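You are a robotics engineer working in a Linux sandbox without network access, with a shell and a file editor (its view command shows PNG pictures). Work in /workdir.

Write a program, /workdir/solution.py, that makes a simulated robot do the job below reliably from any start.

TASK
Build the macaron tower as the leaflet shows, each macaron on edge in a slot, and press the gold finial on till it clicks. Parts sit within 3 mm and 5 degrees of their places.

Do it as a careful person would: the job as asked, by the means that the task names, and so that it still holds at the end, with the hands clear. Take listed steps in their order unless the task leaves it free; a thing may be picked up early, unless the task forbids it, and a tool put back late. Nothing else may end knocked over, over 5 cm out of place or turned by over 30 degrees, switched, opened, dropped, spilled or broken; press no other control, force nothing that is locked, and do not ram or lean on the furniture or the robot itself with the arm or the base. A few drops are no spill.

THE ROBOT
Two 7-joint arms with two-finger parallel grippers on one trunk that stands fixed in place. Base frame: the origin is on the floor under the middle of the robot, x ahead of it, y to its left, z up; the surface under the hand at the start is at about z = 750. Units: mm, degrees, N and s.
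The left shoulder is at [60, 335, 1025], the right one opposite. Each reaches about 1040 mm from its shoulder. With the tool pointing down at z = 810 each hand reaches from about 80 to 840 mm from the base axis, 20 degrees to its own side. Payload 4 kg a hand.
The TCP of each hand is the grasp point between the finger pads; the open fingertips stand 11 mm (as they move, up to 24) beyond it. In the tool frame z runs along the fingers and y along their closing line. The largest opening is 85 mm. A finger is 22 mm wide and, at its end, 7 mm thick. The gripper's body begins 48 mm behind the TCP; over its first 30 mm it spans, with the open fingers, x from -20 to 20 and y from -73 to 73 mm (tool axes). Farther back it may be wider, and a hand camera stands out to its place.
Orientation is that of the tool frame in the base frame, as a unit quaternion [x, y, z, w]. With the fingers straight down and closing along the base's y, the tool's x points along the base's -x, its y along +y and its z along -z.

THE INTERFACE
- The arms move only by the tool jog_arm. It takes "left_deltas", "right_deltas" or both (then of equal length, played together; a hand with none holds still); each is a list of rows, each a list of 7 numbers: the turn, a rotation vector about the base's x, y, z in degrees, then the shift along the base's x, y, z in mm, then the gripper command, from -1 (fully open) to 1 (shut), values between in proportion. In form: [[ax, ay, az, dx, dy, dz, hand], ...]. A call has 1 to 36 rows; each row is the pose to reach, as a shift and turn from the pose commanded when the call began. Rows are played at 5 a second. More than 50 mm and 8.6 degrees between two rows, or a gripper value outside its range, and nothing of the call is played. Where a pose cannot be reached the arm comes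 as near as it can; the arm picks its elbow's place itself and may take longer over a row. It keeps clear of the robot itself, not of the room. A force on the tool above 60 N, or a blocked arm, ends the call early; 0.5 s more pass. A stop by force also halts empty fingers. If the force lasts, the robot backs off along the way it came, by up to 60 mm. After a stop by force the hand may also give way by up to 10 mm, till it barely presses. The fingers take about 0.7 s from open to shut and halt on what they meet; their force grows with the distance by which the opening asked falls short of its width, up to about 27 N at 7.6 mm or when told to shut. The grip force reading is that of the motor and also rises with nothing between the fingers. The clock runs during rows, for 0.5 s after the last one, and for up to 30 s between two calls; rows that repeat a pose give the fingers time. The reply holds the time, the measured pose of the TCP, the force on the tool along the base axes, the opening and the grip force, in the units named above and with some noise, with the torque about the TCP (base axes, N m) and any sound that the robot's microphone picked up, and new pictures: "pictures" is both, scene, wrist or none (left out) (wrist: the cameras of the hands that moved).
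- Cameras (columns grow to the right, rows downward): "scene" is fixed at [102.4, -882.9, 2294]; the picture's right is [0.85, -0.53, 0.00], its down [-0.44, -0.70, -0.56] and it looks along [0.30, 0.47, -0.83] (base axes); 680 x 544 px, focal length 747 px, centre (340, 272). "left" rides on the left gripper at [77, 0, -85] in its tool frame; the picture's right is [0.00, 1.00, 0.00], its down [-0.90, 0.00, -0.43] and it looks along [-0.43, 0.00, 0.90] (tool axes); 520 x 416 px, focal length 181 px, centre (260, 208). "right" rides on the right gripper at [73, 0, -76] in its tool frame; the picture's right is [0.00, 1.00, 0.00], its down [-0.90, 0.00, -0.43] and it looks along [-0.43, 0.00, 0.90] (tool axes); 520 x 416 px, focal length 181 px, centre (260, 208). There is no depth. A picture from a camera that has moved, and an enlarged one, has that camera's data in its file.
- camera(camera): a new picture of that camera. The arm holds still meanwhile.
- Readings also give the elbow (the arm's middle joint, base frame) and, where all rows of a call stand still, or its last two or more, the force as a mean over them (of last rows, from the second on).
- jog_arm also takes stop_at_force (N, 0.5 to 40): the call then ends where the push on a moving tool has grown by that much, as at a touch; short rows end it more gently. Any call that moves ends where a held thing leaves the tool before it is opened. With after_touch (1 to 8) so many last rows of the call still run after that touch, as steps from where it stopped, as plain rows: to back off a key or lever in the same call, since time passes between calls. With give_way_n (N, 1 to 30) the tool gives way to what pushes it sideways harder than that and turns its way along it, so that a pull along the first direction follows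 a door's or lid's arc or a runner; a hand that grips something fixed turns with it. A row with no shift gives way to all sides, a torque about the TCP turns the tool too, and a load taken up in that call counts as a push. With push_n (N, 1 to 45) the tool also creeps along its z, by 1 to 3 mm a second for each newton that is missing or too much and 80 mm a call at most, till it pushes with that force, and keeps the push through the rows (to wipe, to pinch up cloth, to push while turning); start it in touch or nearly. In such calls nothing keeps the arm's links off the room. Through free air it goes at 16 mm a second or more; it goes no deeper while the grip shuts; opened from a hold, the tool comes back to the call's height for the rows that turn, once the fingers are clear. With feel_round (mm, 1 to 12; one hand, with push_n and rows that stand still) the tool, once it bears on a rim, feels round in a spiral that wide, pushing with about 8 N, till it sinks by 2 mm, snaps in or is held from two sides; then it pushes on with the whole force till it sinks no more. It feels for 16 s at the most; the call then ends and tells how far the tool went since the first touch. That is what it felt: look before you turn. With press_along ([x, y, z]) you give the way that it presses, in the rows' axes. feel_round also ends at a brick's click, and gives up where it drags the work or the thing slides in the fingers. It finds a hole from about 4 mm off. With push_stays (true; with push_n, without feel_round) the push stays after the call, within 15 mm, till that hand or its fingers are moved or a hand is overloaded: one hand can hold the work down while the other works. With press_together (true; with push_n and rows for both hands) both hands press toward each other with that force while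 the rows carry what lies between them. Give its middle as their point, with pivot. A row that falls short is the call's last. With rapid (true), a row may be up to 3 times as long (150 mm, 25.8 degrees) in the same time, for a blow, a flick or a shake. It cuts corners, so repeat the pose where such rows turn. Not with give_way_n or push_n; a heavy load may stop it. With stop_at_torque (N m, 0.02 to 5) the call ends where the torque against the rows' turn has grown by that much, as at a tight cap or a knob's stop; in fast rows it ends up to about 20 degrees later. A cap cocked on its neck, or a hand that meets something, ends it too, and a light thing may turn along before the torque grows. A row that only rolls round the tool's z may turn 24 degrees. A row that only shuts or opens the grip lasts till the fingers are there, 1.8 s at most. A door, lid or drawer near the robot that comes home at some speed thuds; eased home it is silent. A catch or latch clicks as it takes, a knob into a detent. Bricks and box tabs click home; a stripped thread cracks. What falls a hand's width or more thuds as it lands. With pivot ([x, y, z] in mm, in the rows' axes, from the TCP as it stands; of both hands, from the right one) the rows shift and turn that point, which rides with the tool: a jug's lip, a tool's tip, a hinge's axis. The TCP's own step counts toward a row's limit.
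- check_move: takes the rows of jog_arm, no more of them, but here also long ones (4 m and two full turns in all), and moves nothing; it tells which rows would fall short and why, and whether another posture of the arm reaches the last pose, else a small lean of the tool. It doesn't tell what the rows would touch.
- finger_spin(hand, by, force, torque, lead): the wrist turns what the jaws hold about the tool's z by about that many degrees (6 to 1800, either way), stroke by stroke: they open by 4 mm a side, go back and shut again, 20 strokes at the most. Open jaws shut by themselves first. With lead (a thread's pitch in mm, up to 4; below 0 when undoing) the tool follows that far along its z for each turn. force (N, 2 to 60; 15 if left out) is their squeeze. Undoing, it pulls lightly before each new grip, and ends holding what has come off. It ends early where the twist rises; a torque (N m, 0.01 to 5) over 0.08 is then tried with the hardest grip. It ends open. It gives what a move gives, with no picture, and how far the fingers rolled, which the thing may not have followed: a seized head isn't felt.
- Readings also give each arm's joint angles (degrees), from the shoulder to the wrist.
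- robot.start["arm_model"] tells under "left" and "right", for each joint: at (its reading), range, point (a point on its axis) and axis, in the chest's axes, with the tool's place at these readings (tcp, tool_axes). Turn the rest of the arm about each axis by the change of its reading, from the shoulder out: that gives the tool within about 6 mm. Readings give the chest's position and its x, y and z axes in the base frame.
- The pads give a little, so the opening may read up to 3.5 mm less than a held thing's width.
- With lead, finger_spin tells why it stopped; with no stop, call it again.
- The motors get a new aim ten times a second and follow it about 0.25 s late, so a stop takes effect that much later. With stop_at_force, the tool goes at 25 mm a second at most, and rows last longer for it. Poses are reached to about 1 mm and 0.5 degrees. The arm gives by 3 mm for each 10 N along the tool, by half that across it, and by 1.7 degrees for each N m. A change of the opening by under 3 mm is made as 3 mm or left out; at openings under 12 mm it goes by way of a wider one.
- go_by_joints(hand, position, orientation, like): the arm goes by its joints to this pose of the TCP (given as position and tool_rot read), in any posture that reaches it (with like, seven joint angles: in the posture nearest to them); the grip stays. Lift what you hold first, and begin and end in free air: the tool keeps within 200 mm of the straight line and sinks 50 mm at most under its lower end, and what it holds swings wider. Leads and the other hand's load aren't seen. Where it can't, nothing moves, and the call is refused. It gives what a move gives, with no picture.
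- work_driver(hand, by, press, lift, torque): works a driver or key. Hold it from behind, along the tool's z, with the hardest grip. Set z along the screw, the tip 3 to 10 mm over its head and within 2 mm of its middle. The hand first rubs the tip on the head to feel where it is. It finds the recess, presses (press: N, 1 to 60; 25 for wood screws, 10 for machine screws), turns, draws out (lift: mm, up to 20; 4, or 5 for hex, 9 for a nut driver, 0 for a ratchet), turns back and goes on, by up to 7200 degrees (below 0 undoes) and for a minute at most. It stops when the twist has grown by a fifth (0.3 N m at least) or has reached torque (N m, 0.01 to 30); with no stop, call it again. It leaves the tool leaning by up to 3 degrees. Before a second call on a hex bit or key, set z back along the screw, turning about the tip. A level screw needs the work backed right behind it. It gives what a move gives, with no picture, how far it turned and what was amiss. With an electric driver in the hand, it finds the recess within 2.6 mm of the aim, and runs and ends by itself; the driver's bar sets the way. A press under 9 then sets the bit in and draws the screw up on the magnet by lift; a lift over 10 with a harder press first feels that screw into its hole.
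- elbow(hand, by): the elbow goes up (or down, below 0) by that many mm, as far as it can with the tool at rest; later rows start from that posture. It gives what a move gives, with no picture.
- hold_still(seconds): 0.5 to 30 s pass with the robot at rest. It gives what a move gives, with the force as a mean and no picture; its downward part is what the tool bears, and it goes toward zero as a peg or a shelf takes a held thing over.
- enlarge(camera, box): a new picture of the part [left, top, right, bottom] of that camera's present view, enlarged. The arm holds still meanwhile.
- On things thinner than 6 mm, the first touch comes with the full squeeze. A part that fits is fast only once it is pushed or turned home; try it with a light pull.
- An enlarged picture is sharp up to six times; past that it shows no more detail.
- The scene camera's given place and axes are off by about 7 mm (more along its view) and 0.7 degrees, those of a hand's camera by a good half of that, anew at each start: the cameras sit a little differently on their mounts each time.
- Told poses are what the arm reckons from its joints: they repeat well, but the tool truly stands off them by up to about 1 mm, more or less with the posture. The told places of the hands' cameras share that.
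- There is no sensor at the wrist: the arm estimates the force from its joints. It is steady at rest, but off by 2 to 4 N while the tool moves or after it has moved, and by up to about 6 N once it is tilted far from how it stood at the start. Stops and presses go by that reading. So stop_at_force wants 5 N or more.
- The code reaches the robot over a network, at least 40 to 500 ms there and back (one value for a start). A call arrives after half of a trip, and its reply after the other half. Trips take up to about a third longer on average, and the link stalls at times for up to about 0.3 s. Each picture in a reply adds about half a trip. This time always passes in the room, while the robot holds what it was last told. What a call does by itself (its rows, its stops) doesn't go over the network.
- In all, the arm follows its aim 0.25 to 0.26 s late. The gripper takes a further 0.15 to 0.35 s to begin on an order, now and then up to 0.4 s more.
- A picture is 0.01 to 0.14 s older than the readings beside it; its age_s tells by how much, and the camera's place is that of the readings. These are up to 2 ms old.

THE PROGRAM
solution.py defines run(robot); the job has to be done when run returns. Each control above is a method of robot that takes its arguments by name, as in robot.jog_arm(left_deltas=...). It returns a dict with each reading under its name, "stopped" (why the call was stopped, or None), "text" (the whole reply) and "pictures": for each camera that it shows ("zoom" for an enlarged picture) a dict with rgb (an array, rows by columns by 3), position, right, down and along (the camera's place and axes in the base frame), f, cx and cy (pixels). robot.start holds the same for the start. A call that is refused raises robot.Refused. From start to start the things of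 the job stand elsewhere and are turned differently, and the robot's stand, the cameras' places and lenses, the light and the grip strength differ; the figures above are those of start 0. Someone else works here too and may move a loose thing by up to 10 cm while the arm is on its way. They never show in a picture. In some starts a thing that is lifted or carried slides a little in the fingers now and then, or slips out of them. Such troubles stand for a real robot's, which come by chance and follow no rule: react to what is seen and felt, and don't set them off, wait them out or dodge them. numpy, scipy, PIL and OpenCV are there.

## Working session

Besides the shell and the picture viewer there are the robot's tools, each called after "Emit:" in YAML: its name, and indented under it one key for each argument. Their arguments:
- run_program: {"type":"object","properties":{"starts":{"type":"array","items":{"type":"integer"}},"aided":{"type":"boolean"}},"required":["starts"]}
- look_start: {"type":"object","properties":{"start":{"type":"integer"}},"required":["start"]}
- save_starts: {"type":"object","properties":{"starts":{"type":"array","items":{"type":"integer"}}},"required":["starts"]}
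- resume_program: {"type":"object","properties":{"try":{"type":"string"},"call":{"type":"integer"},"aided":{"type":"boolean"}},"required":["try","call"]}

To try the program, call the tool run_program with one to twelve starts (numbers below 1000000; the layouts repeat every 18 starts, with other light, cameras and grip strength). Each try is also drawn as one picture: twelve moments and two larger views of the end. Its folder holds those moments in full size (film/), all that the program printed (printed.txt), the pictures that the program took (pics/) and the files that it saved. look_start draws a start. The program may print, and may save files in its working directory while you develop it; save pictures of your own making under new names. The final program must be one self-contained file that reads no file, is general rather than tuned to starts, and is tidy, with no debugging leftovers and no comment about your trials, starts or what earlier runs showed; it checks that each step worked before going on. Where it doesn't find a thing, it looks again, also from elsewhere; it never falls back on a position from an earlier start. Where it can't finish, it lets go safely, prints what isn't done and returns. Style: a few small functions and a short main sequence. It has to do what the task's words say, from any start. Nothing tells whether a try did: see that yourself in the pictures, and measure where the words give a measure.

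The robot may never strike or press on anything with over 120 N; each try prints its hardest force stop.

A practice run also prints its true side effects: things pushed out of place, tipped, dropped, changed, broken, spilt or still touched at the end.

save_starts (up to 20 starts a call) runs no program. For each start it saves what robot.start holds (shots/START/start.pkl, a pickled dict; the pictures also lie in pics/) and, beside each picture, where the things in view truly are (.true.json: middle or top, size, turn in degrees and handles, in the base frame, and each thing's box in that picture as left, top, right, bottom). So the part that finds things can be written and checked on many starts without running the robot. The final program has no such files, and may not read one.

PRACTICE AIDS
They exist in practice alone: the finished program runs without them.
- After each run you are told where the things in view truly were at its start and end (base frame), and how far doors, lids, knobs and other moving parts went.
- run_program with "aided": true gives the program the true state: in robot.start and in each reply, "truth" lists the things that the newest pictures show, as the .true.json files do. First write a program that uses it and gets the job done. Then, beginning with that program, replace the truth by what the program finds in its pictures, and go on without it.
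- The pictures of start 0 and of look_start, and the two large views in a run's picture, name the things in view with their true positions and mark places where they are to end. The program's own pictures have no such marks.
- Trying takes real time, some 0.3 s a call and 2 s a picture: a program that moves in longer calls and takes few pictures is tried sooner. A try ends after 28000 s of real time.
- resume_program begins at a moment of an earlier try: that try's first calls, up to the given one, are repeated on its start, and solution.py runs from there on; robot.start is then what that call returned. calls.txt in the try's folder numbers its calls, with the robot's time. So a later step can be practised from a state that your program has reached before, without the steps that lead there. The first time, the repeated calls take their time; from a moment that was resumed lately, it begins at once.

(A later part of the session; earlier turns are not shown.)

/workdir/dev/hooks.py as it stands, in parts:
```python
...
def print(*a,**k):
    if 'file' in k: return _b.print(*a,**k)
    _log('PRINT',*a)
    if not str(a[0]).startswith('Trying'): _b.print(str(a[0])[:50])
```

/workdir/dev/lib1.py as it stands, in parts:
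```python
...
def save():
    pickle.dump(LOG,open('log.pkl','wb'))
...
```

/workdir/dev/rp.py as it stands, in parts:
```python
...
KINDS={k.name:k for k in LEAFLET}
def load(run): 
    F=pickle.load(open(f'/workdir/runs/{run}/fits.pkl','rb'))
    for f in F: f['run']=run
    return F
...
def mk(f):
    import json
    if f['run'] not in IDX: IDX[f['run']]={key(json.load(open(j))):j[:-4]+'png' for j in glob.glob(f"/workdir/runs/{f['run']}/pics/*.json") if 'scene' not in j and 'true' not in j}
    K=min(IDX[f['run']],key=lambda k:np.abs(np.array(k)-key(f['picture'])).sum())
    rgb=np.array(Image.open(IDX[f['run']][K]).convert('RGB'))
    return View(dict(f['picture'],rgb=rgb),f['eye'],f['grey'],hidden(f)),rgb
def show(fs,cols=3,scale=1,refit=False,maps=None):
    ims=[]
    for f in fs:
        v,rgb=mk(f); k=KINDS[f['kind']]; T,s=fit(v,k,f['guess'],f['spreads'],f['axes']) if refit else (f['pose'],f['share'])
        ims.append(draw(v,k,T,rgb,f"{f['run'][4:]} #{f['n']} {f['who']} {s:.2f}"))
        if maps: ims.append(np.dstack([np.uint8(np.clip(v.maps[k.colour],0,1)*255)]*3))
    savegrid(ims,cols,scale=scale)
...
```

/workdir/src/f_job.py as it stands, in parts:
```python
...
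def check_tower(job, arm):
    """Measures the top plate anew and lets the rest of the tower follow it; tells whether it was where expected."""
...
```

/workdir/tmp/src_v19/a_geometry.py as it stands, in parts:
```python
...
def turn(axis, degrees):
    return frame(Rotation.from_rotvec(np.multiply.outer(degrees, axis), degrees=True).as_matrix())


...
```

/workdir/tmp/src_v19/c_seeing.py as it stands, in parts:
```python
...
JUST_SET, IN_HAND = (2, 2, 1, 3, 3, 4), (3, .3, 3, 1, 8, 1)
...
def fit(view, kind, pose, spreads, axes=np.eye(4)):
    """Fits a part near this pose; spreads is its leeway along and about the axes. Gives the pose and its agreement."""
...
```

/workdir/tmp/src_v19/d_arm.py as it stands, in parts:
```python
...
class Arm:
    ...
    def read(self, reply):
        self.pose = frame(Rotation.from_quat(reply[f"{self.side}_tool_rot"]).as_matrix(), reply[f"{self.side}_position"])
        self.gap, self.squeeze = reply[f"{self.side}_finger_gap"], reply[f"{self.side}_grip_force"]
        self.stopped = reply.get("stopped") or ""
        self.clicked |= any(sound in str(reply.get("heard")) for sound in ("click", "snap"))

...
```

Emit:
run_program:
  starts: [19,21,22,24,25,27,31,35]
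  aided: true

```text
start 19: the program ran to its end; ended at 1071 s after 1232 calls; force stops 0; side effects: none; picture: runs/033_start19/film.png
truly, at the start (base frame, mm): tower base middle [510.0, -61.0, 773.0], turned -98.0 degrees; tower column middle [471.0, 127.0, 776.0], turned -66.0 degrees; large tier middle [834.0, 288.0, 768.0], turned 123.0 degrees; tower column middle [409.0, -442.0, 776.0], turned 105.0 degrees; small tier middle [745.0, -240.0, 768.0], turned 100.0 degrees; purple macaron middle [551.0, 210.0, 780.0], turned 9.0 degrees; purple macaron middle [481.0, -307.0, 780.0], turned 20.0 degrees; purple macaron middle [641.0, 107.0, 780.0], turned 9.0 degrees; purple macaron middle [531.0, -227.0, 780.0], turned 20.0 degrees; purple macaron middle [568.0, 95.0, 780.0], turned 9.0 degrees; teal macaron middle [550.0, -281.0, 780.0], turned 20.0 degrees; teal macaron middle [560.0, 153.0, 780.0], turned 9.0 degrees; teal macaron middle [624.0, 221.0, 780.0], turned 9.0 degrees; teal macaron middle [501.0, -361.0, 780.0], turned 20.0 degrees; white macaron middle [461.0, -252.0, 780.0], turned 20.0 degrees; white macaron middle [633.0, 164.0, 780.0], turned 9.0 degrees
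truly, at the end (base frame, mm): tower base middle [510.0, -61.0, 773.0], turned -98.0 degrees; tower column middle [510.0, -61.0, 811.0], turned -39.0 degrees; large tier middle [709.0, 159.0, 794.0], turned 54.0 degrees; tower column middle [409.0, -442.0, 776.0], turned 105.0 degrees; small tier middle [745.0, -240.0, 768.0], turned 100.0 degrees; purple macaron middle [498.0, 7.0, 784.0], turned -80.0 degrees; purple macaron middle [479.0, -125.0, 784.0], turned 64.0 degrees; purple macaron middle [439.0, -52.0, 784.0], turned -8.0 degrees; purple macaron middle [560.0, -108.0, 784.0], turned -44.0 degrees; purple macaron middle [571.0, -28.0, 784.0], turned 30.0 degrees; teal macaron middle [550.0, -281.0, 780.0], turned 20.0 degrees; teal macaron middle [560.0, 153.0, 780.0], turned 9.0 degrees; teal macaron middle [624.0, 221.0, 780.0], turned 9.0 degrees; teal macaron middle [500.0, -361.0, 780.0], turned 20.0 degrees; white macaron middle [461.0, -252.0, 780.0], turned 20.0 degrees; white macaron middle [631.0, 163.0, 780.0], turned 8.0 degrees
Stopped: no large tier is in sight and within reac

start 21: the program ran to its end; ended at 1943 s after 1571 calls; force stops 0; side effects: none; picture: runs/033_start21/film.png
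truly, at the start (base frame, mm): tower base middle [625.0, -61.0, 773.0], turned 93.0 degrees; tower column middle [508.0, 101.0, 776.0], turned 44.0 degrees; large tier middle [876.0, 292.0, 768.0], turned -11.0 degrees; tower column middle [502.0, -448.0, 776.0], turned -142.0 degrees; small tier middle [684.0, -271.0, 768.0], turned 75.0 degrees; purple macaron middle [598.0, 213.0, 780.0], turned -3.0 degrees; purple macaron middle [456.0, -290.0, 780.0], turned 4.0 degrees; purple macaron middle [667.0, 93.0, 780.0], turned -3.0 degrees; purple macaron middle [526.0, -227.0, 780.0], turned 4.0 degrees; purple macaron middle [593.0, 97.0, 780.0], turned -3.0 degrees; teal macaron middle [530.0, -285.0, 780.0], turned 4.0 degrees; teal macaron middle [595.0, 155.0, 780.0], turned -3.0 degrees; teal macaron middle [672.0, 209.0, 780.0], turned -3.0 degrees; teal macaron middle [461.0, -348.0, 780.0], turned 4.0 degrees; white macaron middle [452.0, -232.0, 780.0], turned 4.0 degrees; white macaron middle [669.0, 151.0, 780.0], turned -3.0 degrees
truly, at the end (base frame, mm): tower base middle [625.0, -61.0, 773.0], turned 93.0 degrees; tower column middle [508.0, 101.0, 776.0], turned 44.0 degrees; large tier middle [660.0, 93.0, 804.0], turned -122.0 degrees; tower column middle [624.0, -61.0, 811.0], turned -157.0 degrees; small tier middle [684.0, -271.0, 768.0], turned 75.0 degrees; purple macaron middle [567.0, -24.0, 784.0], turned -33.0 degrees; purple macaron middle [695.0, -58.0, 784.0], turned 4.0 degrees; purple macaron middle [650.0, -125.0, 784.0], turned -100.0 degrees; purple macaron middle [571.0, -106.0, 784.0], turned 40.0 degrees; purple macaron middle [642.0, 5.0, 784.0], turned -105.0 degrees; teal macaron middle [530.0, -285.0, 780.0],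 turned 4.0 degrees; teal macaron middle [595.0, 155.0, 780.0], turned -3.0 degrees; teal macaron middle [672.0, 209.0, 780.0], turned -3.0 degrees; teal macaron middle [461.0, -349.0, 780.0], turned 4.0 degrees; white macaron middle [451.0, -234.0, 780.0], turned 2.0 degrees; white macaron middle [535.0, -343.0, 780.0], turned 4.0 degrees
Stopped: no large tier is in sight and within reac

start 22: the program ran to its end; ended at 1362 s after 1172 calls; force stops 0; side effects: none; picture: runs/033_start22/film.png
truly, at the start (base frame, mm): tower base middle [574.0, -3.0, 773.0], turned -100.0 degrees; tower column middle [739.0, 282.0, 776.0], turned -176.0 degrees; large tier middle [815.0, 93.0, 768.0], turned -79.0 degrees; tower column middle [676.0, -419.0, 776.0], turned 96.0 degrees; small tier middle [798.0, -327.0, 768.0], turned -75.0 degrees; purple macaron middle [594.0, 298.0, 780.0], turned -7.0 degrees; purple macaron middle [566.0, -221.0, 780.0], turned -2.0 degrees; purple macaron middle [653.0, 174.0, 780.0], turned -7.0 degrees; purple macaron middle [642.0, -165.0, 780.0], turned -2.0 degrees; purple macaron middle [580.0, 183.0, 780.0], turned -7.0 degrees; teal macaron middle [640.0, -223.0, 780.0], turned -2.0 degrees; teal macaron middle [587.0, 241.0, 780.0], turned -7.0 degrees; teal macaron middle [668.0, 289.0, 780.0], turned -7.0 degrees; teal macaron middle [564.0, -278.0, 780.0], turned -2.0 degrees; white macaron middle [568.0, -163.0, 780.0], turned -2.0 degrees; white macaron middle [660.0, 231.0, 780.0], turned -7.0 degrees
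truly, at the end (base frame, mm): tower base middle [574.0, -3.0, 773.0], turned -100.0 degrees; large tier middle [575.0, -3.0, 842.0], turned -100.0 degrees; small tier middle [575.0, -4.0, 906.0], turned 15.0 degrees; purple macaron middle [505.0, 9.0, 784.0], turned -9.0 degrees; purple macaron middle [541.0, -65.0, 784.0], turned -29.0 degrees; purple macaron middle [625.0, -51.0, 785.0], turned -46.0 degrees; purple macaron middle [568.0, 70.0, 787.0], turned -64.0 degrees; teal macaron middle [629.0, -13.0, 848.0], turned -10.0 degrees; teal macaron middle [521.0, 6.0, 848.0], turned -10.0 degrees; teal macaron middle [566.0, -57.0, 848.0], turned 79.0 degrees; white macaron middle [602.0, 24.0, 912.0], turned 45.0 degrees; white macaron middle [537.0, 6.0, 912.0], turned -15.0 degrees; white macaron middle [586.0, -43.0, 912.0], turned -73.0 degrees; tower finial middle [575.0, -4.0, 941.0], turned -48.0 degrees; macaron rack middle [602.0, -222.0, 763.0], turned -93.0 degrees; macaron rack middle [624.0, 236.0, 763.0], turned -97.0 degrees
The tower is built.

start 24: the program ran to its end; ended at 872 s after 776 calls; force stops 0; side effects: none; picture: runs/033_start24/film.png
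truly, at the start (base frame, mm): tower base middle [654.0, 44.0, 773.0], turned -91.0 degrees; tower column middle [480.0, 49.0, 776.0], turned -98.0 degrees; large tier middle [778.0, 384.0, 768.0], turned 99.0 degrees; tower column middle [386.0, -331.0, 776.0], turned -59.0 degrees; small tier middle [740.0, -155.0, 768.0], turned -94.0 degrees; purple macaron middle [480.0, 328.0, 780.0], turned -18.0 degrees; purple macaron middle [499.0, -172.0, 780.0], turned -4.0 degrees; purple macaron middle [514.0, 195.0, 780.0], turned -18.0 degrees; purple macaron middle [577.0, -119.0, 780.0], turned -4.0 degrees; purple macaron middle [444.0, 218.0, 780.0], turned -18.0 degrees; teal macaron middle [573.0, -177.0, 780.0], turned -4.0 degrees; teal macaron middle [462.0, 273.0, 780.0], turned -18.0 degrees; teal macaron middle [550.0, 305.0, 780.0], turned -18.0 degrees; teal macaron middle [495.0, -230.0, 780.0], turned -4.0 degrees; white macaron middle [503.0, -114.0, 780.0], turned -4.0 degrees; white macaron middle [532.0, 250.0, 780.0], turned -18.0 degrees
truly, at the end (base frame, mm): tower base middle [654.0, 44.0, 773.0], turned -91.0 degrees; tower column middle [480.0, 49.0, 776.0], turned -98.0 degrees; large tier middle [778.0, 384.0, 768.0], turned 99.0 degrees; tower column middle [386.0, -331.0, 776.0], turned -59.0 degrees; small tier middle [740.0, -155.0, 768.0], turned -94.0 degrees; purple macaron middle [633.0, 112.0, 784.0], turned -73.0 degrees; purple macaron middle [631.0, -21.0, 784.0], turned 71.0 degrees; purple macaron middle [583.0, 45.0, 784.0], turned -1.0 degrees; purple macaron middle [855.0, -581.0, 763.0], turned 5.0 degrees; purple macaron middle [710.0, 84.0, 784.0], turned 35.0 degrees; teal macaron middle [573.0, -177.0,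 780.0], turned -4.0 degrees; teal macaron middle [462.0, 273.0, 780.0], turned -18.0 degrees; teal macaron middle [550.0, 305.0, 780.0], turned -18.0 degrees; teal macaron middle [495.0, -230.0, 780.0], turned -4.0 degrees; white macaron middle [503.0, -114.0, 780.0], turned -4.0 degrees; white macaron middle [532.0, 250.0, 780.0], turned -18.0 degrees
Stopped: the fingers met something on the way to t

start 25: the program ran to its end; ended at 1275 s after 1054 calls; force stops 0; side effects: none; picture: runs/033_start25/film.png
truly, at the start (base frame, mm): tower base middle [612.0, -49.0, 773.0], turned -89.0 degrees; tower column middle [528.0, 335.0, 776.0], turned -113.0 degrees; large tier middle [801.0, 275.0, 768.0], turned -24.0 degrees; tower column middle [698.0, -550.0, 776.0], turned 13.0 degrees; small tier middle [828.0, -391.0, 768.0], turned -135.0 degrees; purple macaron middle [532.0, 230.0, 780.0], turned -10.0 degrees; purple macaron middle [451.0, -298.0, 780.0], turned 34.0 degrees; purple macaron middle [584.0, 103.0, 780.0], turned -10.0 degrees; purple macaron middle [480.0, -208.0, 780.0], turned 34.0 degrees; purple macaron middle [512.0, 116.0, 780.0], turned -10.0 degrees; teal macaron middle [513.0, -256.0, 780.0], turned 34.0 degrees; teal macaron middle [522.0, 173.0, 780.0], turned -10.0 degrees; teal macaron middle [605.0, 217.0, 780.0], turned -10.0 degrees; teal macaron middle [484.0, -346.0, 780.0], turned 34.0 degrees; white macaron middle [419.0, -250.0, 780.0], turned 34.0 degrees; white macaron middle [595.0, 160.0, 780.0], turned -10.0 degrees
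truly, at the end (base frame, mm): tower base middle [612.0, -49.0, 773.0], turned -89.0 degrees; large tier middle [612.0, -50.0, 842.0], turned -88.0 degrees; small tier middle [613.0, -49.0, 906.0], turned -88.0 degrees; purple macaron middle [592.0, -114.0, 784.0], turned 73.0 degrees; purple macaron middle [543.0, -50.0, 784.0], turned 2.0 degrees; purple macaron middle [669.0, -5.0, 784.0], turned 37.0 degrees; purple macaron middle [589.0, 16.0, 784.0], turned -71.0 degrees; teal macaron middle [558.0, -52.0, 848.0], turned 3.0 degrees; teal macaron middle [610.0, 3.0, 848.0], turned -88.0 degrees; white macaron middle [633.0, -13.0, 912.0], turned -119.0 degrees; white macaron middle [634.0, -82.0, 912.0], turned -58.0 degrees; white macaron middle [573.0, -50.0, 912.0], turned 1.0 degrees; tower finial middle [613.0, -49.0, 941.0], turned -80.0 degrees; macaron rack middle [482.0, -277.0, 763.0], turned -56.0 degrees; macaron rack middle [558.0, 165.0, 763.0], turned -100.0 degrees
The tower is built.

start 27: the program ran to its end; ended at 1376 s after 1146 calls; force stops 0; side effects: none; picture: runs/033_start27/film.png
truly, at the start (base frame, mm): tower base middle [595.0, -15.0, 773.0], turned 88.0 degrees; tower column middle [687.0, 387.0, 776.0], turned -25.0 degrees; large tier middle [865.0, 342.0, 768.0], turned -82.0 degrees; tower column middle [489.0, -381.0, 776.0], turned 93.0 degrees; small tier middle [769.0, -319.0, 768.0], turned 5.0 degrees; purple macaron middle [572.0, 286.0, 780.0], turned 4.0 degrees; purple macaron middle [527.0, -257.0, 780.0], turned -5.0 degrees; purple macaron middle [653.0, 175.0, 780.0], turned 4.0 degrees; purple macaron middle [606.0, -207.0, 780.0], turned -5.0 degrees; purple macaron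 middle [579.0, 170.0, 780.0], turned 4.0 degrees; teal macaron middle [601.0, -264.0, 780.0], turned -5.0 degrees; teal macaron middle [576.0, 228.0, 780.0], turned 4.0 degrees; teal macaron middle [646.0, 291.0, 780.0], turned 4.0 degrees; teal macaron middle [522.0, -315.0, 780.0], turned -5.0 degrees; white macaron middle [533.0, -200.0, 780.0], turned -5.0 degrees; white macaron middle [649.0, 233.0, 780.0], turned 4.0 degrees
truly, at the end (base frame, mm): tower base middle [595.0, -15.0, 773.0], turned 88.0 degrees; large tier middle [595.0, -15.0, 842.0], turned -146.0 degrees; small tier middle [596.0, -15.0, 906.0], turned 64.0 degrees; purple macaron middle [536.0, -54.0, 784.0], turned 33.0 degrees; purple macaron middle [614.0, -83.0, 784.0], turned 105.0 degrees; purple macaron middle [666.0, -18.0, 784.0], turned -2.0 degrees; teal macaron middle [551.0, -45.0, 848.0], turned 34.0 degrees; teal macaron middle [626.0, -61.0, 848.0], turned -56.0 degrees; white macaron middle [564.0, -37.0, 912.0], turned 34.0 degrees; white macaron middle [592.0, 23.0, 912.0], turned -86.0 degrees; white macaron middle [633.0, -32.0, 912.0], turned -26.0 degrees; tower finial middle [596.0, -15.0, 941.0], turned -94.0 degrees; macaron rack middle [564.0, -261.0, 763.0], turned -95.0 degrees; macaron rack middle [613.0, 230.0, 763.0], turned -86.0 degrees
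The tower is built.

start 31: the program ran to its end; ended at 1715 s after 1237 calls; force stops 0; side effects: none; picture: runs/033_start31/film.png
truly, at the start (base frame, mm): tower base middle [723.0, 44.0, 773.0], turned -94.0 degrees; tower column middle [742.0, 446.0, 776.0], turned -145.0 degrees; large tier middle [769.0, 264.0, 768.0], turned -73.0 degrees; tower column middle [456.0, -285.0, 776.0], turned -122.0 degrees; small tier middle [800.0, -151.0, 768.0], turned 173.0 degrees; purple macaron middle [498.0, 237.0, 780.0], turned -5.0 degrees; purple macaron middle [604.0, -193.0, 780.0], turned 3.0 degrees; purple macaron middle [562.0, 115.0, 780.0], turned -5.0 degrees; purple macaron middle [675.0, -132.0, 780.0], turned 3.0 degrees; purple macaron middle [489.0, 121.0, 780.0], turned -5.0 degrees; teal macaron middle [678.0, -190.0, 780.0], turned 3.0 degrees; teal macaron middle [494.0, 179.0, 780.0], turned -5.0 degrees; teal macaron middle [572.0, 230.0, 780.0], turned -5.0 degrees; teal macaron middle [607.0, -251.0, 780.0], turned 3.0 degrees; white macaron middle [601.0, -136.0, 780.0], turned 3.0 degrees; white macaron middle [567.0, 173.0, 780.0], turned -5.0 degrees
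truly, at the end (base frame, mm): tower base middle [723.0, 44.0, 773.0], turned -94.0 degrees; large tier middle [724.0, 44.0, 842.0], turned -93.0 degrees; small tier middle [725.0, 44.0, 906.0], turned 147.0 degrees; purple macaron middle [776.0, 0.0, 784.0], turned -38.0 degrees; purple macaron middle [697.0, -22.0, 784.0], turned 68.0 degrees; purple macaron middle [654.0, 48.0, 784.0], turned -3.0 degrees; purple macaron middle [783.0, 81.0, 784.0], turned 33.0 degrees; purple macaron middle [706.0, 111.0, 784.0], turned -75.0 degrees; teal macaron middle [721.0, -9.0, 848.0], turned 87.0 degrees; teal macaron middle [726.0, 99.0, 848.0], turned 87.0 degrees; teal macaron middle [672.0, 46.0, 848.0], turned -3.0 degrees; white macaron middle [685.0, 46.0, 912.0], turned -3.0 degrees; white macaron middle [743.0, 7.0, 912.0], turned -63.0 degrees; white macaron middle [746.0, 76.0, 912.0], turned 57.0 degrees; tower finial middle [725.0, 44.0, 941.0], turned 71.0 degrees; macaron rack middle [530.0, 175.0, 763.0], turned -95.0 degrees
The tower is built.

start 35: the program ran to its end; ended at 1260 s after 1106 calls; force stops 0; side effects: none; picture: runs/033_start35/film.png
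truly, at the start (base frame, mm): tower base middle [620.0, -69.0, 773.0], turned -97.0 degrees; tower column middle [611.0, 333.0, 776.0], turned -94.0 degrees; large tier middle [747.0, 226.0, 768.0], turned -92.0 degrees; tower column middle [515.0, -443.0, 776.0], turned 3.0 degrees; small tier middle [777.0, -396.0, 768.0], turned -124.0 degrees; purple macaron middle [470.0, 195.0, 780.0], turned 28.0 degrees; purple macaron middle [487.0, -299.0, 780.0], turned -1.0 degrees; purple macaron middle [590.0, 127.0, 780.0], turned 28.0 degrees; purple macaron middle [561.0, -242.0, 780.0], turned -1.0 degrees; purple macaron middle [524.0, 93.0, 780.0], turned 28.0 degrees; teal macaron middle [561.0, -300.0, 780.0], turned -1.0 degrees; teal macaron middle [497.0, 144.0, 780.0], turned 28.0 degrees; teal macaron middle [535.0, 230.0, 780.0], turned 28.0 degrees; teal macaron middle [486.0, -357.0, 780.0], turned -1.0 degrees; white macaron middle [487.0, -241.0, 780.0], turned -1.0 degrees; white macaron middle [562.0, 179.0, 780.0], turned 28.0 degrees
truly, at the end (base frame, mm): tower base middle [620.0, -69.0, 773.0], turned -97.0 degrees; large tier middle [621.0, -69.0, 842.0], turned -97.0 degrees; tower column middle [591.0, -49.0, 791.0], turned -29.0 degrees; small tier middle [777.0, -396.0, 768.0], turned -124.0 degrees; purple macaron middle [551.0, -61.0, 784.0], turned -7.0 degrees; purple macaron middle [590.0, -133.0, 784.0], turned 65.0 degrees; purple macaron middle [607.0, -1.0, 784.0], turned -79.0 degrees; purple macaron middle [682.0, -35.0, 784.0], turned 29.0 degrees; teal macaron middle [673.0, -76.0, 848.0], turned -7.0 degrees; teal macaron middle [627.0, -17.0, 848.0], turned -97.0 degrees; teal macaron middle [568.0, -63.0, 848.0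], turned -7.0 degrees; teal macaron middle [615.0, -124.0, 848.0], turned 84.0 degrees; white macaron middle [487.0, -241.0, 780.0], turned -1.0 degrees; white macaron middle [562.0, 179.0, 780.0], turned 28.0 degrees; white macaron middle [560.0, -358.0, 780.0], turned -1.0 degrees; tower finial middle [686.0, -234.0, 765.0], turned -91.0 degrees
Stopped: no column is in sight and within reach. N
```

```bash
cd /workdir; cat > dev/dr.sh <<'E'
for d in /workdir/runs/$1_start*; do echo "== ${d##*start}"; grep -E "DROP|TROUBLE|SURVEY" $d/log.txt | sed -E 's/^[0-9]+s //; s/ macaron//g; s/ cpu.*//; s/TROUBLE //; s/SURVEY missing/miss/; s/ out of the fingers//; s/ is in sight and within reach//; s/the fingers //; s/ on the way to the//; s/\.[0-9]([] ])/\1/g; s/ +/ /g' | grep -v "miss \[\]" | grep -v slipped | awk '{k=$2$3$4; if(k!=p && k!=pp) print; pp=p; p=k}' | tr '\n' ';' | cut -c1-500; echo; done
E
bash dev/dr.sh 033; python3 - <<'E'
from PIL import Image
import glob
W=Image.new('RGB',(1500,400))
for i,s in enumerate((19,21,24)):
    im=Image.open(f'runs/033_start{s}/film.png'); W.paste(im.crop((70,600,570,1000)),(500*i,0))
W.save('tmp/a.png')
E
```

```text
== 19
#341 DROP large tier 0 [694 161 939];#465 no large tier;#647 miss ['white'];#1058 miss ['white'];

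== 21
#244 DROP purple 0.85 [606. 22 935. ];#367 DROP purple 0 [ 500 -235 933];#522 DROP large tier 1 [664 120 952];#708 miss ['white'];#708 no large tier;#1214 miss ['white'];

== 22
#179 DROP purple 0 [ 566 -112 935];#334 DROP purple 0.85 [561 24. 934];#790 DROP small tier 0 [ 724 -270. 1018];#896 DROP white 0 [ 589. -134 1039];

== 24
#178 DROP purple 0 [616 -54. 936];#382 met something purple;

== 25
#246 DROP purple 1 [542 -0 934];#743 DROP white 0 [ 519 -167 1048];

== 27
#418 DROP teal 0 [ 572 -134 982. ];#720 the column is not in its place;#965 DROP white 0 [ 595 -323 1047];

== 31
#173 DROP purple 0 [ 604. -194. 935.];#484 DROP teal 1 [639 49 976];#569 miss ['finial'];#681 DROP teal 0 [492 178 982];#848 the column is not where it was;#1059 DROP white 0 [ 685 -181 1042];

== 35
#314 DROP column 1 [592 -50 935];#603 no column;#689 miss ['column'];
```

View /workdir/tmp/a.png

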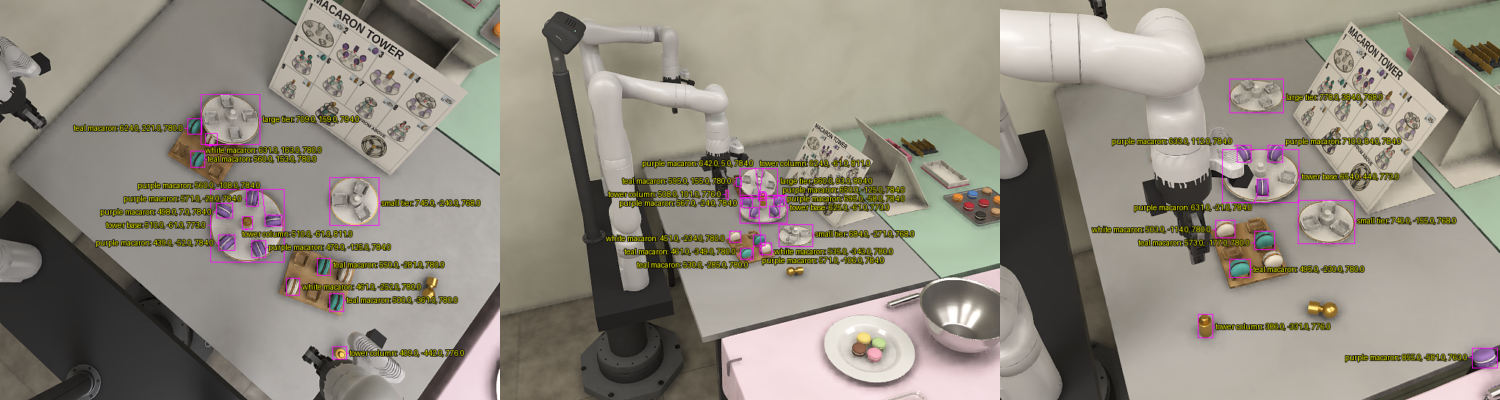

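```bash
cd /workdir && echo "--24"; grep -E "CHOOSE" runs/033_start24/log.txt | sed -n 5,6p | cut -c1-150; dev/lg 033_start24 376 382 m | cut -c1-130; grep "SEE" runs/033_start24/log.txt | awk '{n=substr($2,2)+0} n>370 && n<382' | cut -c1-140; echo "--35"; dev/lg 033_start35 315 470 | grep -E "CHOOSE|DELIV|TROUB" | cut -c1-130; grep "SEE.*column" runs/033_start35/log.txt | awk '{n=substr($2,2)+0} n>315 && n<430' | cut -c1-130; echo "--22"; dev/lg 033_start22 179 470 | grep -E "check_seat|review|CHOOSE" | sed -E 's/ d \[[^]]*\]//' | cut -c1-135
```

```text
--24
393s #337 CHOOSE purple macaron left cost 1.72 seat 1 at [444.7 218.1 780. ] lean 5 camz -0.09 head -18 width 26 depth 0.4 cpu 0.1
436s #372 CHOOSE purple macaron right cost 8.78 seat 0 at [ 854.3 -579.2  763. ] lean 45 camz 0.71 head -39 width 40 depth 6.9 cpu 0.1
#376 jog r [ 815.9 -546.8 833.4] F [-1.5, -0.8, -1.2] gap 37.6 0.0 
#377 jog r [ 815.6 -547.3 833. ] F [-2.3, 0.1, -0.8] gap 53.6 0.1 
#380 jog r [ 845.6 -572.6 813.7] F [-0.1, 0.7, -0.5] gap 53.6 0.1 
#381 jog r [ 846.2 -572.4 791.2] F [-1.0, 0.4, 0.0] gap 53.6 0.0 9 
#382 jog r [ 846.2 -571.8 780.8] F [-2.1, -1.0, 0.8] gap 54.0 0.5 8 stopped in row 10 (right hand): the force on the tool changed 
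#382 LOWER short 6.8 off [ 0.3 0.5 6.8 -0.4 0.1 0.1]
#382 TROUBLE the fingers met something on the way to the purple
#382 PRINT Trying again: the fingers met something on the way to the purple.
451s #379 SEE 0.87 67 purple macaron [ 853.8 -579.9  763. ] tilt 0.0 az -50 | err [-1.2  1.1  0. ] tyaw 5.0 ttilt 48
--35
#319 TROUBLE the column slipped out of the fingers
#396 CHOOSE column left cost 0.11 seat 0 at [610.4 333.8 776. ] lean 5 camz -0.09 head 1 width 26 depth 10.0
#409 PLAN_DELIVERY lean 5 camz -0.08 head -167
#427 CHOOSE large tier left cost 0.19 seat 0 at [746.7 226.5 785.5] lean 10 camz 0.17 head -32 width 15 depth 10.0
#440 PLAN_DELIVERY lean 10 camz 0.18 head -36
#458 CHOOSE teal right cost 1.40 seat 2 at [ 560. -300.6 780. ] lean 0 camz 0.00 head -1 width 26 depth 1.3
363s #347 SEE 0.55 58 column [592.8 -51.6 776.5] tilt 0.0 az -70 | err [  1.8  -2.6 -14.5] tyaw -30.0 ttilt 0
370s #361 SEE 0.65 51 column [610.9 334.  776.5] tilt 0.0 az -33 | err [-0.1  1.   0.5] tyaw -94.0 ttilt 0
406s #396 SEE 0.71 52 column [610.4 333.8 776.5] tilt 0.0 az 15 | err [-0.6  0.8  0.5] tyaw -94.0 ttilt 0
412s #402 SEE 0.72 60 column [610.8 333.9 776.5] tilt 0.0 az -148 | err [-0.2  0.9  0.5] tyaw -94.0 ttilt 0
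--22
#187 FIT check_seat 0.00 86 purple [504.7 9.2 784.1] tilt 89.9 az 80 | err [-59.3 -55.8 0.1] tyaw -82.0 ttilt 90
#188 FIT check_seat 0.00 88 purple [540.4 -64.9 784. ] tilt 90.0 az 152 | err [-58.6 47.1 14. ] tyaw -165.0 ttilt 90
#189 FIT check_seat 0.00 90 purple [622. -53.8 784. ] tilt 90.1 az -136 | err [23. 58.2 14. ] tyaw -165.0 ttilt 90
#190 FIT check_seat 0.00 90 purple [636.6 27.2 784.1] tilt 90.1 az -64 | err [ 72.6 -37.8 0.1] tyaw -82.0 ttilt 90
#193 FIT review_tower 0.90 88 purple [564.9 66.1 784.4] tilt 90.8 az 9 | err [0.9 1.1 0.4] tyaw -82.0 ttilt 90
#276 CHOOSE purple right cost 0.81 seat 1 at [ 599.6 -111.6 770. ] lean 0 camz 0.00 head 15 width 26 depth 5.1
#310 FIT check_seat 0.87 86 purple [542.1 -64.5 784.4] tilt 90.0 az 152 | err [1.1 0.5 0.4] tyaw -21.0 ttilt 90
#312 CHOOSE purple left cost 1.38 seat 0 at [652. 173.2 780. ] lean 0 camz 0.00 head -7 width 26 depth 1.3
#343 FIT check_seat 0.00 86 purple [506.1 9.7 784.2] tilt 89.8 az 80 | err [-52.9 -19.3 0.2] tyaw 26.0 ttilt 90
#344 FIT check_seat 0.00 89 purple [623.4 -53.2 784. ] tilt 90.1 az -136 | err [82.4 11.8 0. ] tyaw -33.0 ttilt 90
#345 FIT check_seat 0.00 90 purple [638. 27.7 784.3] tilt 90.1 az -64 | err [79. -1.3 0.3] tyaw 26.0 ttilt 90
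#348 FIT review_tower 0.89 87 purple [542. -64.9 784.2] tilt 89.6 az 152 | err [1. 0.1 0.2] tyaw -33.0 ttilt 90
#349 FIT review_tower 0.41 88 purple [564. 71.4 784.8] tilt 90.8 az 3 | err [-4. 1.4 -2.2] tyaw -65.0 ttilt 35
#423 CHOOSE purple right cost 7.48 seat 2 at [558.6 28.8 785.4] lean 42 camz -0.67 head -62 width 40 depth 6.5
#464 FIT check_seat 0.67 91 purple [638.5 27.4 784.3] tilt 92.7 az -63 | err [0.5 0.4 0.3] tyaw 25.0 ttilt 90
#466 CHOOSE purple left cost 1.38 seat 0 at [593.2 297.7 780. ] lean 0 camz 0.00 head -7 width 26 depth 1.3
```

```bash
cd /workdir && grep -E "SEE|SURVEY" runs/033_start35/log.txt | awk '{n=substr($2,2)+0} n>340 && n<400' | grep -vE "macaron|tier" | cut -c1-130; python3 - <<'E'
exec(open('dev/rp.py').read().split("if __name__")[0])
fs=[]
for s,n in (24,379),(35,347),(19,None),(21,None):
    F=[f for f in load(f'033_start{s}') if f['who']=='see' and (f['n']==n or n is None and f['kind']=='large tier' and f['share']>.6)]
    fs+=F[-1:]; f=F[-1]; print(s,f['n'],f['share'],f['pose'][:3,3],np.degrees(np.arccos(f['pose'][2,2])),f['true'] and (f['true']['centre'],f['true']['tilt']))
show(fs,4,scale=.75)
E
```

```text
363s #347 SEE 0.55 58 column [592.8 -51.6 776.5] tilt 0.0 az -70 | err [  1.8  -2.6 -14.5] tyaw -30.0 ttilt 0
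370s #361 SEE 0.65 51 column [610.9 334.  776.5] tilt 0.0 az -33 | err [-0.1  1.   0.5] tyaw -94.0 ttilt 0
382s #377 SEE 0.99 85 finial [ 685.8 -236.1  764.6] tilt 86.0 az 89
388s #386 SURVEY missing [] cpu 8.3
398s #390 SEE 0.72 67 finial [569.5 -53.  764.6] tilt 86.0 az 12
406s #396 SEE 0.71 52 column [610.4 333.8 776.5] tilt 0.0 az 15 | err [-0.6  0.8  0.5] tyaw -94.0 ttilt 0
24 379 0.8656716417910447 [ 853.8  -579.87  763.02] 0.0016845103331876792 ([855.0, -581.0, 763.0], 48)
35 347 0.5517241379310345 [592.78 -51.55 750.  ] 0.0017554024260983594 ([591.0, -49.0, 791.0], 0)
19 1149 0.8701923076923077 [705.56 159.97 778.79] 19.29481502749738 ([709.0, 159.0, 794.0], 20)
21 1465 0.8942307692307693 [661.03  99.51 789.59] 25.180863556022132 ([660.0, 93.0, 804.0], 25)
```

View /workdir/tmp/a.png

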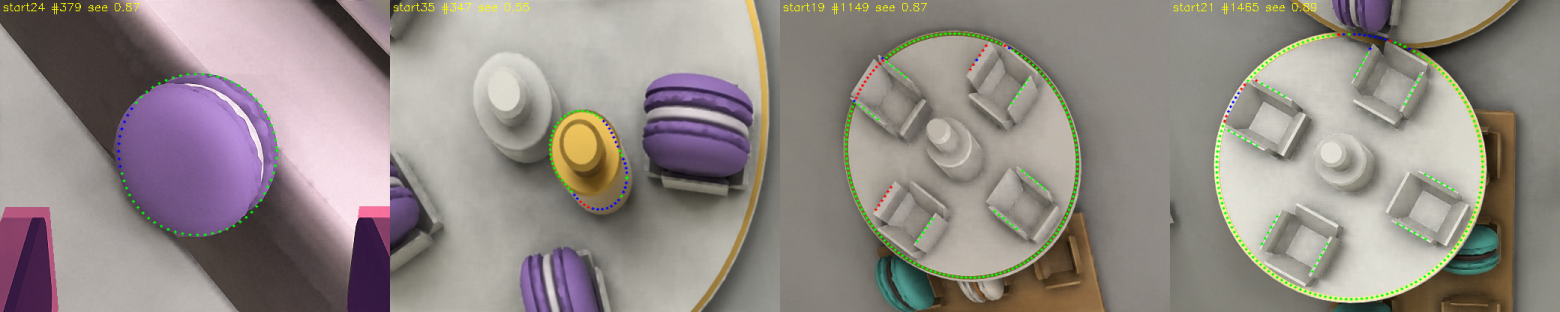

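```bash
cd /workdir && dev/lg 033_start22 850 892 | cut -c1-175; grep "SEE.*small" runs/033_start22/log.txt | tail -2 | cut -c1-150; python3 - <<'E'
import glob,re
# tier yaw errors, judged by the truth at check_seat
for fn in sorted(glob.glob('/workdir/runs/03[0-3]*/log.txt')):
    L=open(fn).read(); b=re.search(r'CALIBRATE.*tyaw (\S+)',L); B=float(b.group(1))
    ref=min([B+90+72*k for k in range(-5,6)],key=lambda a:abs(a-180)); out=[]
    for m in re.finditer(r'FIT check_seat (0\.[6-9]\d).*\] (large|small) tier.*tyaw (\S+)',L):
        p=90 if m.group(2)=='large' else 120; out.append(round((float(m.group(3))+90-ref+p/2)%p-p/2))
    print(fn.split('/')[3][1:].replace('_start',':'),out,end=' ')
E
```

```text
#858 LOWER short -0.5 off [-0.1 -0.3 -0.5 0. 0.2 -0.2]
#862 FIT check_grip 0.95 125 d [ 0.3 -0. -1.2 0.3 -0. -0. ] small tier [ 726.3 -270.4 818.5] tilt 4.5 az -7 yaw -13.2 | err [ 0.3 -0.4 0.5] tyaw -43.0 ttilt 5 dyaw -0.2
#862 PLAN_DELIVERY lean 10 camz 0.17 head 59
#867 FIT check_tower 0.84 129 d [ 0.7 0.2 -0.1 -0. -0. 0.3] large tier [575.4 -2.7 841.9] tilt 0.3 az -75 yaw 170.4 | err [ 0.4 0.3 -0.1] tyaw -100.0 ttilt 0 dyaw 0.4
#869 FIT check_grip 0.77 125 d [ 0.4 -0. -0. 0.1 0.1 -0. ] small tier [ 497.3 -132.8 955.8] tilt 0.4 az -118 yaw 49.8 | err [ 0.3 0.2 -0.2] tyaw 20.0 ttilt 0 dyaw -0.2
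#873 FIT check_grip 0.87 126 d [ 0.3 -0. 0.2 0.3 0.4 -0. ] small tier [575.9 -2.8 934.7] tilt 0.8 az -52 yaw 49.9 | err [-0.1 0.2 -0.3] tyaw 20.0 ttilt 0 dyaw -0.1
#875 LOWER short 1.0 off [ 0.5 -0.5 1. 0.1 0. -0.1]
#880 FIT check_seat 0.93 196 d [ 0.5 -0.5 0.4 0.1 -0.2 -0.2] small tier [576.1 -3.5 906.3] tilt 0.4 az -111 yaw 169.7 | err [0.1 0.5 0.3] tyaw 20.0 ttilt 0 dyaw -0.3
#880 CHOOSE white right cost 1.39 seat 2 at [ 637.9 -280.4 780. ] lean 0 camz 0.00 head -2 width 26 depth 1.3
#889 LOWER short -0.2 off [-0.5 0. -0.2 -0.2 0. 0.2]
919s #849 SEE 0.83 196 small tier [ 725.9 -272.6  772.6] tilt 4.5 az -3 yaw -13.4 | err [-0.1 -1.6 -1.4] tyaw -43.0 ttilt 5 dyaw -0.4
930s #855 SEE 0.94 196 small tier [ 726.1 -270.9  772.6] tilt 4.5 az -3 yaw -13.3 | err [ 0.1  0.1 -1.4] tyaw -43.0 ttilt 5 dyaw -0.3
30:0 [36, -24] 30:10 [-35, 25] 30:13 [-36, 25] 30:14 [-36, 24] 30:16 [-36, 23] 30:2 [-36, 24] 30:5 [37, -23] 30:8 [37, -24] 31:1 [-35, 24] 31:13 [-36, 25] 31:15 [36, -23] 31:17 [-36, 26] 31:3 [-36, 24] 31:4 [-36, 24] 31:6 [-35, 30] 31:7 [36, -23] 31:9 [36, -24] 32:18 [] 32:20 [-36] 32:23 [36, -24] 32:26 [35] 32:28 [-36] 32:29 [-36] 32:32 [-34, 25] 32:34 [] 33:19 [] 33:21 [] 33:22 [-36, 24] 33:24 [] 33:25 [37, -24] 33:27 [36, 41, -24] 33:31 [-35, 25] 33:35 [-36] 
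```

```bash
cd /workdir && cat > dev/yaw.py <<'E'
import glob,re,sys
for fn in sorted(sum([glob.glob(f'/workdir/runs/{a}*/log.txt') for a in sys.argv[1:]],[])):
    L=open(fn).read(); B=[float(m.group(1)) for m in re.finditer(r'FIT check_tower.*\] base .* yaw (\S+)',L)]
    if not B: continue
    s=fn.split('/')[3][1:].replace('_start',':')
    for nm,p in(('large',90),('small',120)):
        Y=[float(m.group(2)) for m in re.finditer(r'FIT (check_tower|check_seat) 0\.[6-9]\d.*\] '+nm+r' tier .* yaw (\S+)',L)]
        Y=[round((y-B[-1]+p/2)%p-p/2) for y in Y]; s+=' '+nm[0]+':'+','.join(str(y) for i,y in enumerate(Y) if i==0 or y!=Y[i-1])
    print(s,end=' | ')
E
python3 dev/yaw.py 030 031 032 033; echo; dev/lg 031_start6 515 552 m | cut -c1-160
```

```text
30:0 l:0,-1 s:0,1,2 | 30:10 l:0 s:1 | 30:13 l:0,1 s:1,2 | 30:14 l:0,1,0,1,0 s:0 | 30:16 l:0,-2 s:0 | 30:2 l:0,-1 s:0,-1 | 30:5 l:1,2 s:1,2 | 30:8 l:1,2 s:0 | 31:1 l:0,1,0 s:0 | 31:13 l:0 s:1,2 | 31:15 l:0,1,0,1 s:1,2 | 31:17 l:0,1,0,1 s:2,3 | 31:3 l:0,1 s:0 | 31:4 l:0,-1,0 s:0,1 | 31:6 l:0,-1,0,1 s:4,5,4 | 31:7 l:0,1,2 s:1,0 | 31:9 l:0,-1,0 s:1,0 | 32:18 l: s: | 32:20 l:0 s: | 32:23 l:0,1 s:0,1,0 | 32:26 l:0,-1 s: | 32:28 l:0 s: | 32:29 l:0 s: | 32:32 l:2,1 s:0,2 | 32:34 l: s: | 33:19 l: s: | 33:21 l: s: | 33:22 l:0,1,0,1,0,1,0,1 s:0,-3,-4 | 33:24 l: s: | 33:25 l:2 s:1,0,1 | 33:27 l:0,1 s:-1,0,1 | 33:31 l:0,1,0,1 s:1,0,1,0,1 | 33:35 l:0 s: | 
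#515 jog r [ 714. -174.7 927.4] F [0.5, -0.5, -1.4] gap 37.1 0.0 
#516 jog r [ 714. -174.7 927.4] F [0.5, -0.6, -1.3] gap 29.1 0.1 
#519 jog r [ 737.7 -155.9 841.6] F [-1.1, -0.3, -0.7] gap 29.1 0.0 
#520 jog r [ 736.9 -155.9 818.1] F [-0.7, 0.4, -0.4] gap 29.1 0.1 9 
#521 jog r [ 737.9 -156.9 800.6] F [0.0, -0.8, 1.0] gap 29.1 0.1 8 
#521 LOWER short -0.6 off [ 0.4 -0.9 -0.6 0. 0.1 0.3]
#522 jog r [ 738. -156.9 800.9] F [-1.3, -0.5, 1.9] gap 14.7 25.2 
#523 jog r [ 738. -156.4 846. ] F [-0.2, -0.2, -1.4] gap 14.7 25.8 
#525 FIT check_grip 0.95 113 d [ 0.4 0.2 -0.1 -1.2 -0.5 0.3] small tier [ 741. -153.7 813.7] tilt 1.2 az 96 yaw 55.2 | err [ 0. 1.3 -0.3] tyaw -94.0 ttilt 0 dya
#525 PLAN_DELIVERY lean 16 camz 0.27 head 41
#526 jog r [ 737.8 -156.6 1015.6] F [-0.5, -1.4, -0.5] gap 14.7 25.7 
#527 go_ r [ 529.4 -67.7 1015.7] F [1.6, -0.2, -1.7] gap 14.7 25.4 
#528 jog r [529.3 -67.7 988.5] F [-0.1, 0.3, -2.6] gap 14.7 25.0 
#530 FIT check_tower 0.84 172 d [ 0.7 -0. -0.1 -0. 0. 0.4] large tier [655.7 45.3 842.1] tilt 0.2 az -113 yaw -179.4 | err [0.7 1.3 0.1] tyaw 90.0 ttilt 0 dyaw 
#532 FIT check_grip 0.93 120 d [-0.4 0. 0.2 0.3 0.4 -0.1] small tier [532.1 -63.9 956. ] tilt 1.1 az -124 yaw 60.1 | err [ 0.1 1.1 -0. ] tyaw -89.0 ttilt 2 dyaw
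#533 jog r [652.6 42.2 965.6] F [-0.9, -0.4, -1.2] gap 14.7 25.8 
#534 jog r [653.3 40.7 967. ] F [-0.3, 0.5, -1.8] gap 14.7 25.9 
#536 FIT check_grip 0.82 122 d [-2. -0. 4. 0. 0.8 -1. ] small tier [655.3 44. 930.3] tilt 0.7 az -142 yaw 61.3 | err [-0.7 1. 0.3] tyaw -84.0 ttilt 1 dyaw -4.7
#537 jog r [654. 42.5 959.2] F [0.2, -0.9, -0.3] gap 14.7 25.9 9 
#538 jog r [654.1 41.7 943.6] F [-0.7, 0.2, 1.8] gap 14.7 26.1 14 
#538 LOWER short 1.4 off [ 0.2 -0.3 1.4 -0.1 0.1 0.1]
#539 jog r [654. 41.7 942.5] F [-1.2, -0.8, 0.6] gap 27.2 0.1 
#540 jog r [653.8 41.4 987. ] F [-0.7, -0.4, -0.8] gap 27.2 0.0 
#541 jog r [ 595.5 -9.8 1024.3] F [0.1, -0.7, -0.4] gap 27.2 0.1 
#543 FIT check_seat 0.94 196 d [ 0.2 -0.7 -0.1 0.5 -0.2 4.1] small tier [655.9 44.6 905.9] tilt 0.7 az -106 yaw -175.5 | err [ 0.9 0.6 -0.1] tyaw -85.0 ttilt 0 
#543 CHOOSE white right cost 1.47 seat 0 at [ 569.8 -233.8 780. ] lean 0 camz 0.00 head -4 width 26 depth 1.3
#544 jog r [ 595.8 -9.7 1038.9] F [0.1, 1.4, -1.6] gap 27.2 0.1 
#545 go_ r [ 569.8 -234.1 1039.8] F [0.2, -0.3, -0.5] gap 27.2 0.1 
#546 jog r [ 569.4 -233.9 877.3] F [-1.1, -0.3, -0.6] gap 27.2 0.0 
#547 jog r [ 569.7 -232.9 877.3] F [0.4, -0.7, 0.3] gap 40.0 0.0 
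#550 jog r [ 570.3 -234.9 841.9] F [-0.5, -0.5, -0.4] gap 40.0 0.1 
#551 jog r [ 569.3 -234.8 819.7] F [-0.6, -0.8, -0.5] gap 40.0 0.1 9 
#552 jog r [ 570.2 -234.1 802.5] F [-0.1, 0.4, -0.8] gap 40.0 0.1 8 
#552 LOWER short 0.2 off [ 0.3 0.2 0.2 0.3 -0.1 0.2]
```

```bash
cd /workdir && cat > dev/inhand.py <<'E'
exec(open('/workdir/dev/rp.py').read().split("if __name__")[0])
import os
def dy(k,T,t): m=360/len(k.slots); return (np.degrees(np.arctan2(T[1,0],T[0,0]))-t['yaw']+90+m/2)%m-m/2
R=[]
for d in sorted(glob.glob('/workdir/runs/03[013]_*')):
    for f in load(os.path.basename(d)):
        if f['who']=='check_grip' and 'tier' in f['kind'] and f['true'] and f['share']>.5:
            v,_=mk(f); k=KINDS[f['kind']]; row=[dy(k,f['guess'],f['true'])]
            for sp in (IN_HAND,(3,.3,3,1,8,6),(3,.3,3,3,8,10)):
                T,s=fit(v,k,f['guess'],sp,f['axes']); row+=[dy(k,T,f['true']),s]
            # guess turned by 6 degrees either way
            for a in (-7,7):
                T,s=fit(v,k,f['guess']@turn(Z,a),(3,.3,3,3,8,10),f['axes']); row+=[dy(k,T,f['true']),s]
            R.append(row)
            if abs(row[0])>1.8: print(f['run'],f['n'],np.round(row,2))
print(len(R)); print(np.percentile(np.abs(R),[5,50,90,100],axis=0))
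E
python3 dev/inhand.py
```

```text
030_start14 868 [-3.29 -0.75  0.87 -0.07  0.91  0.13  0.91  0.09  0.91  0.17  0.92]
031_start17 417 [ 3.59 -0.07  0.88 -0.57  0.89 -0.58  0.89 -0.59  0.89 -0.57  0.89]
031_start6 536 [-5.61 -4.71  0.82 -1.27  0.94 -1.19  0.94 -1.22  0.94 -1.17  0.94]
033_start25 434 [-3.73 -1.77  0.84 -1.02  0.87 -0.96  0.86 -0.99  0.86 -0.94  0.86]
133
[[0.05 0.02 0.82 0.02 0.83 0.04 0.83 0.04 0.83 0.04 0.83]
 [0.31 0.31 0.91 0.33 0.92 0.34 0.92 0.34 0.92 0.31 0.92]
 [0.78 0.82 0.96 0.9  0.96 0.91 0.97 0.94 0.97 0.87 0.96]
 [5.61 4.71 1.   1.44 1.   1.46 1.   1.51 1.   1.42 1.  ]]
```

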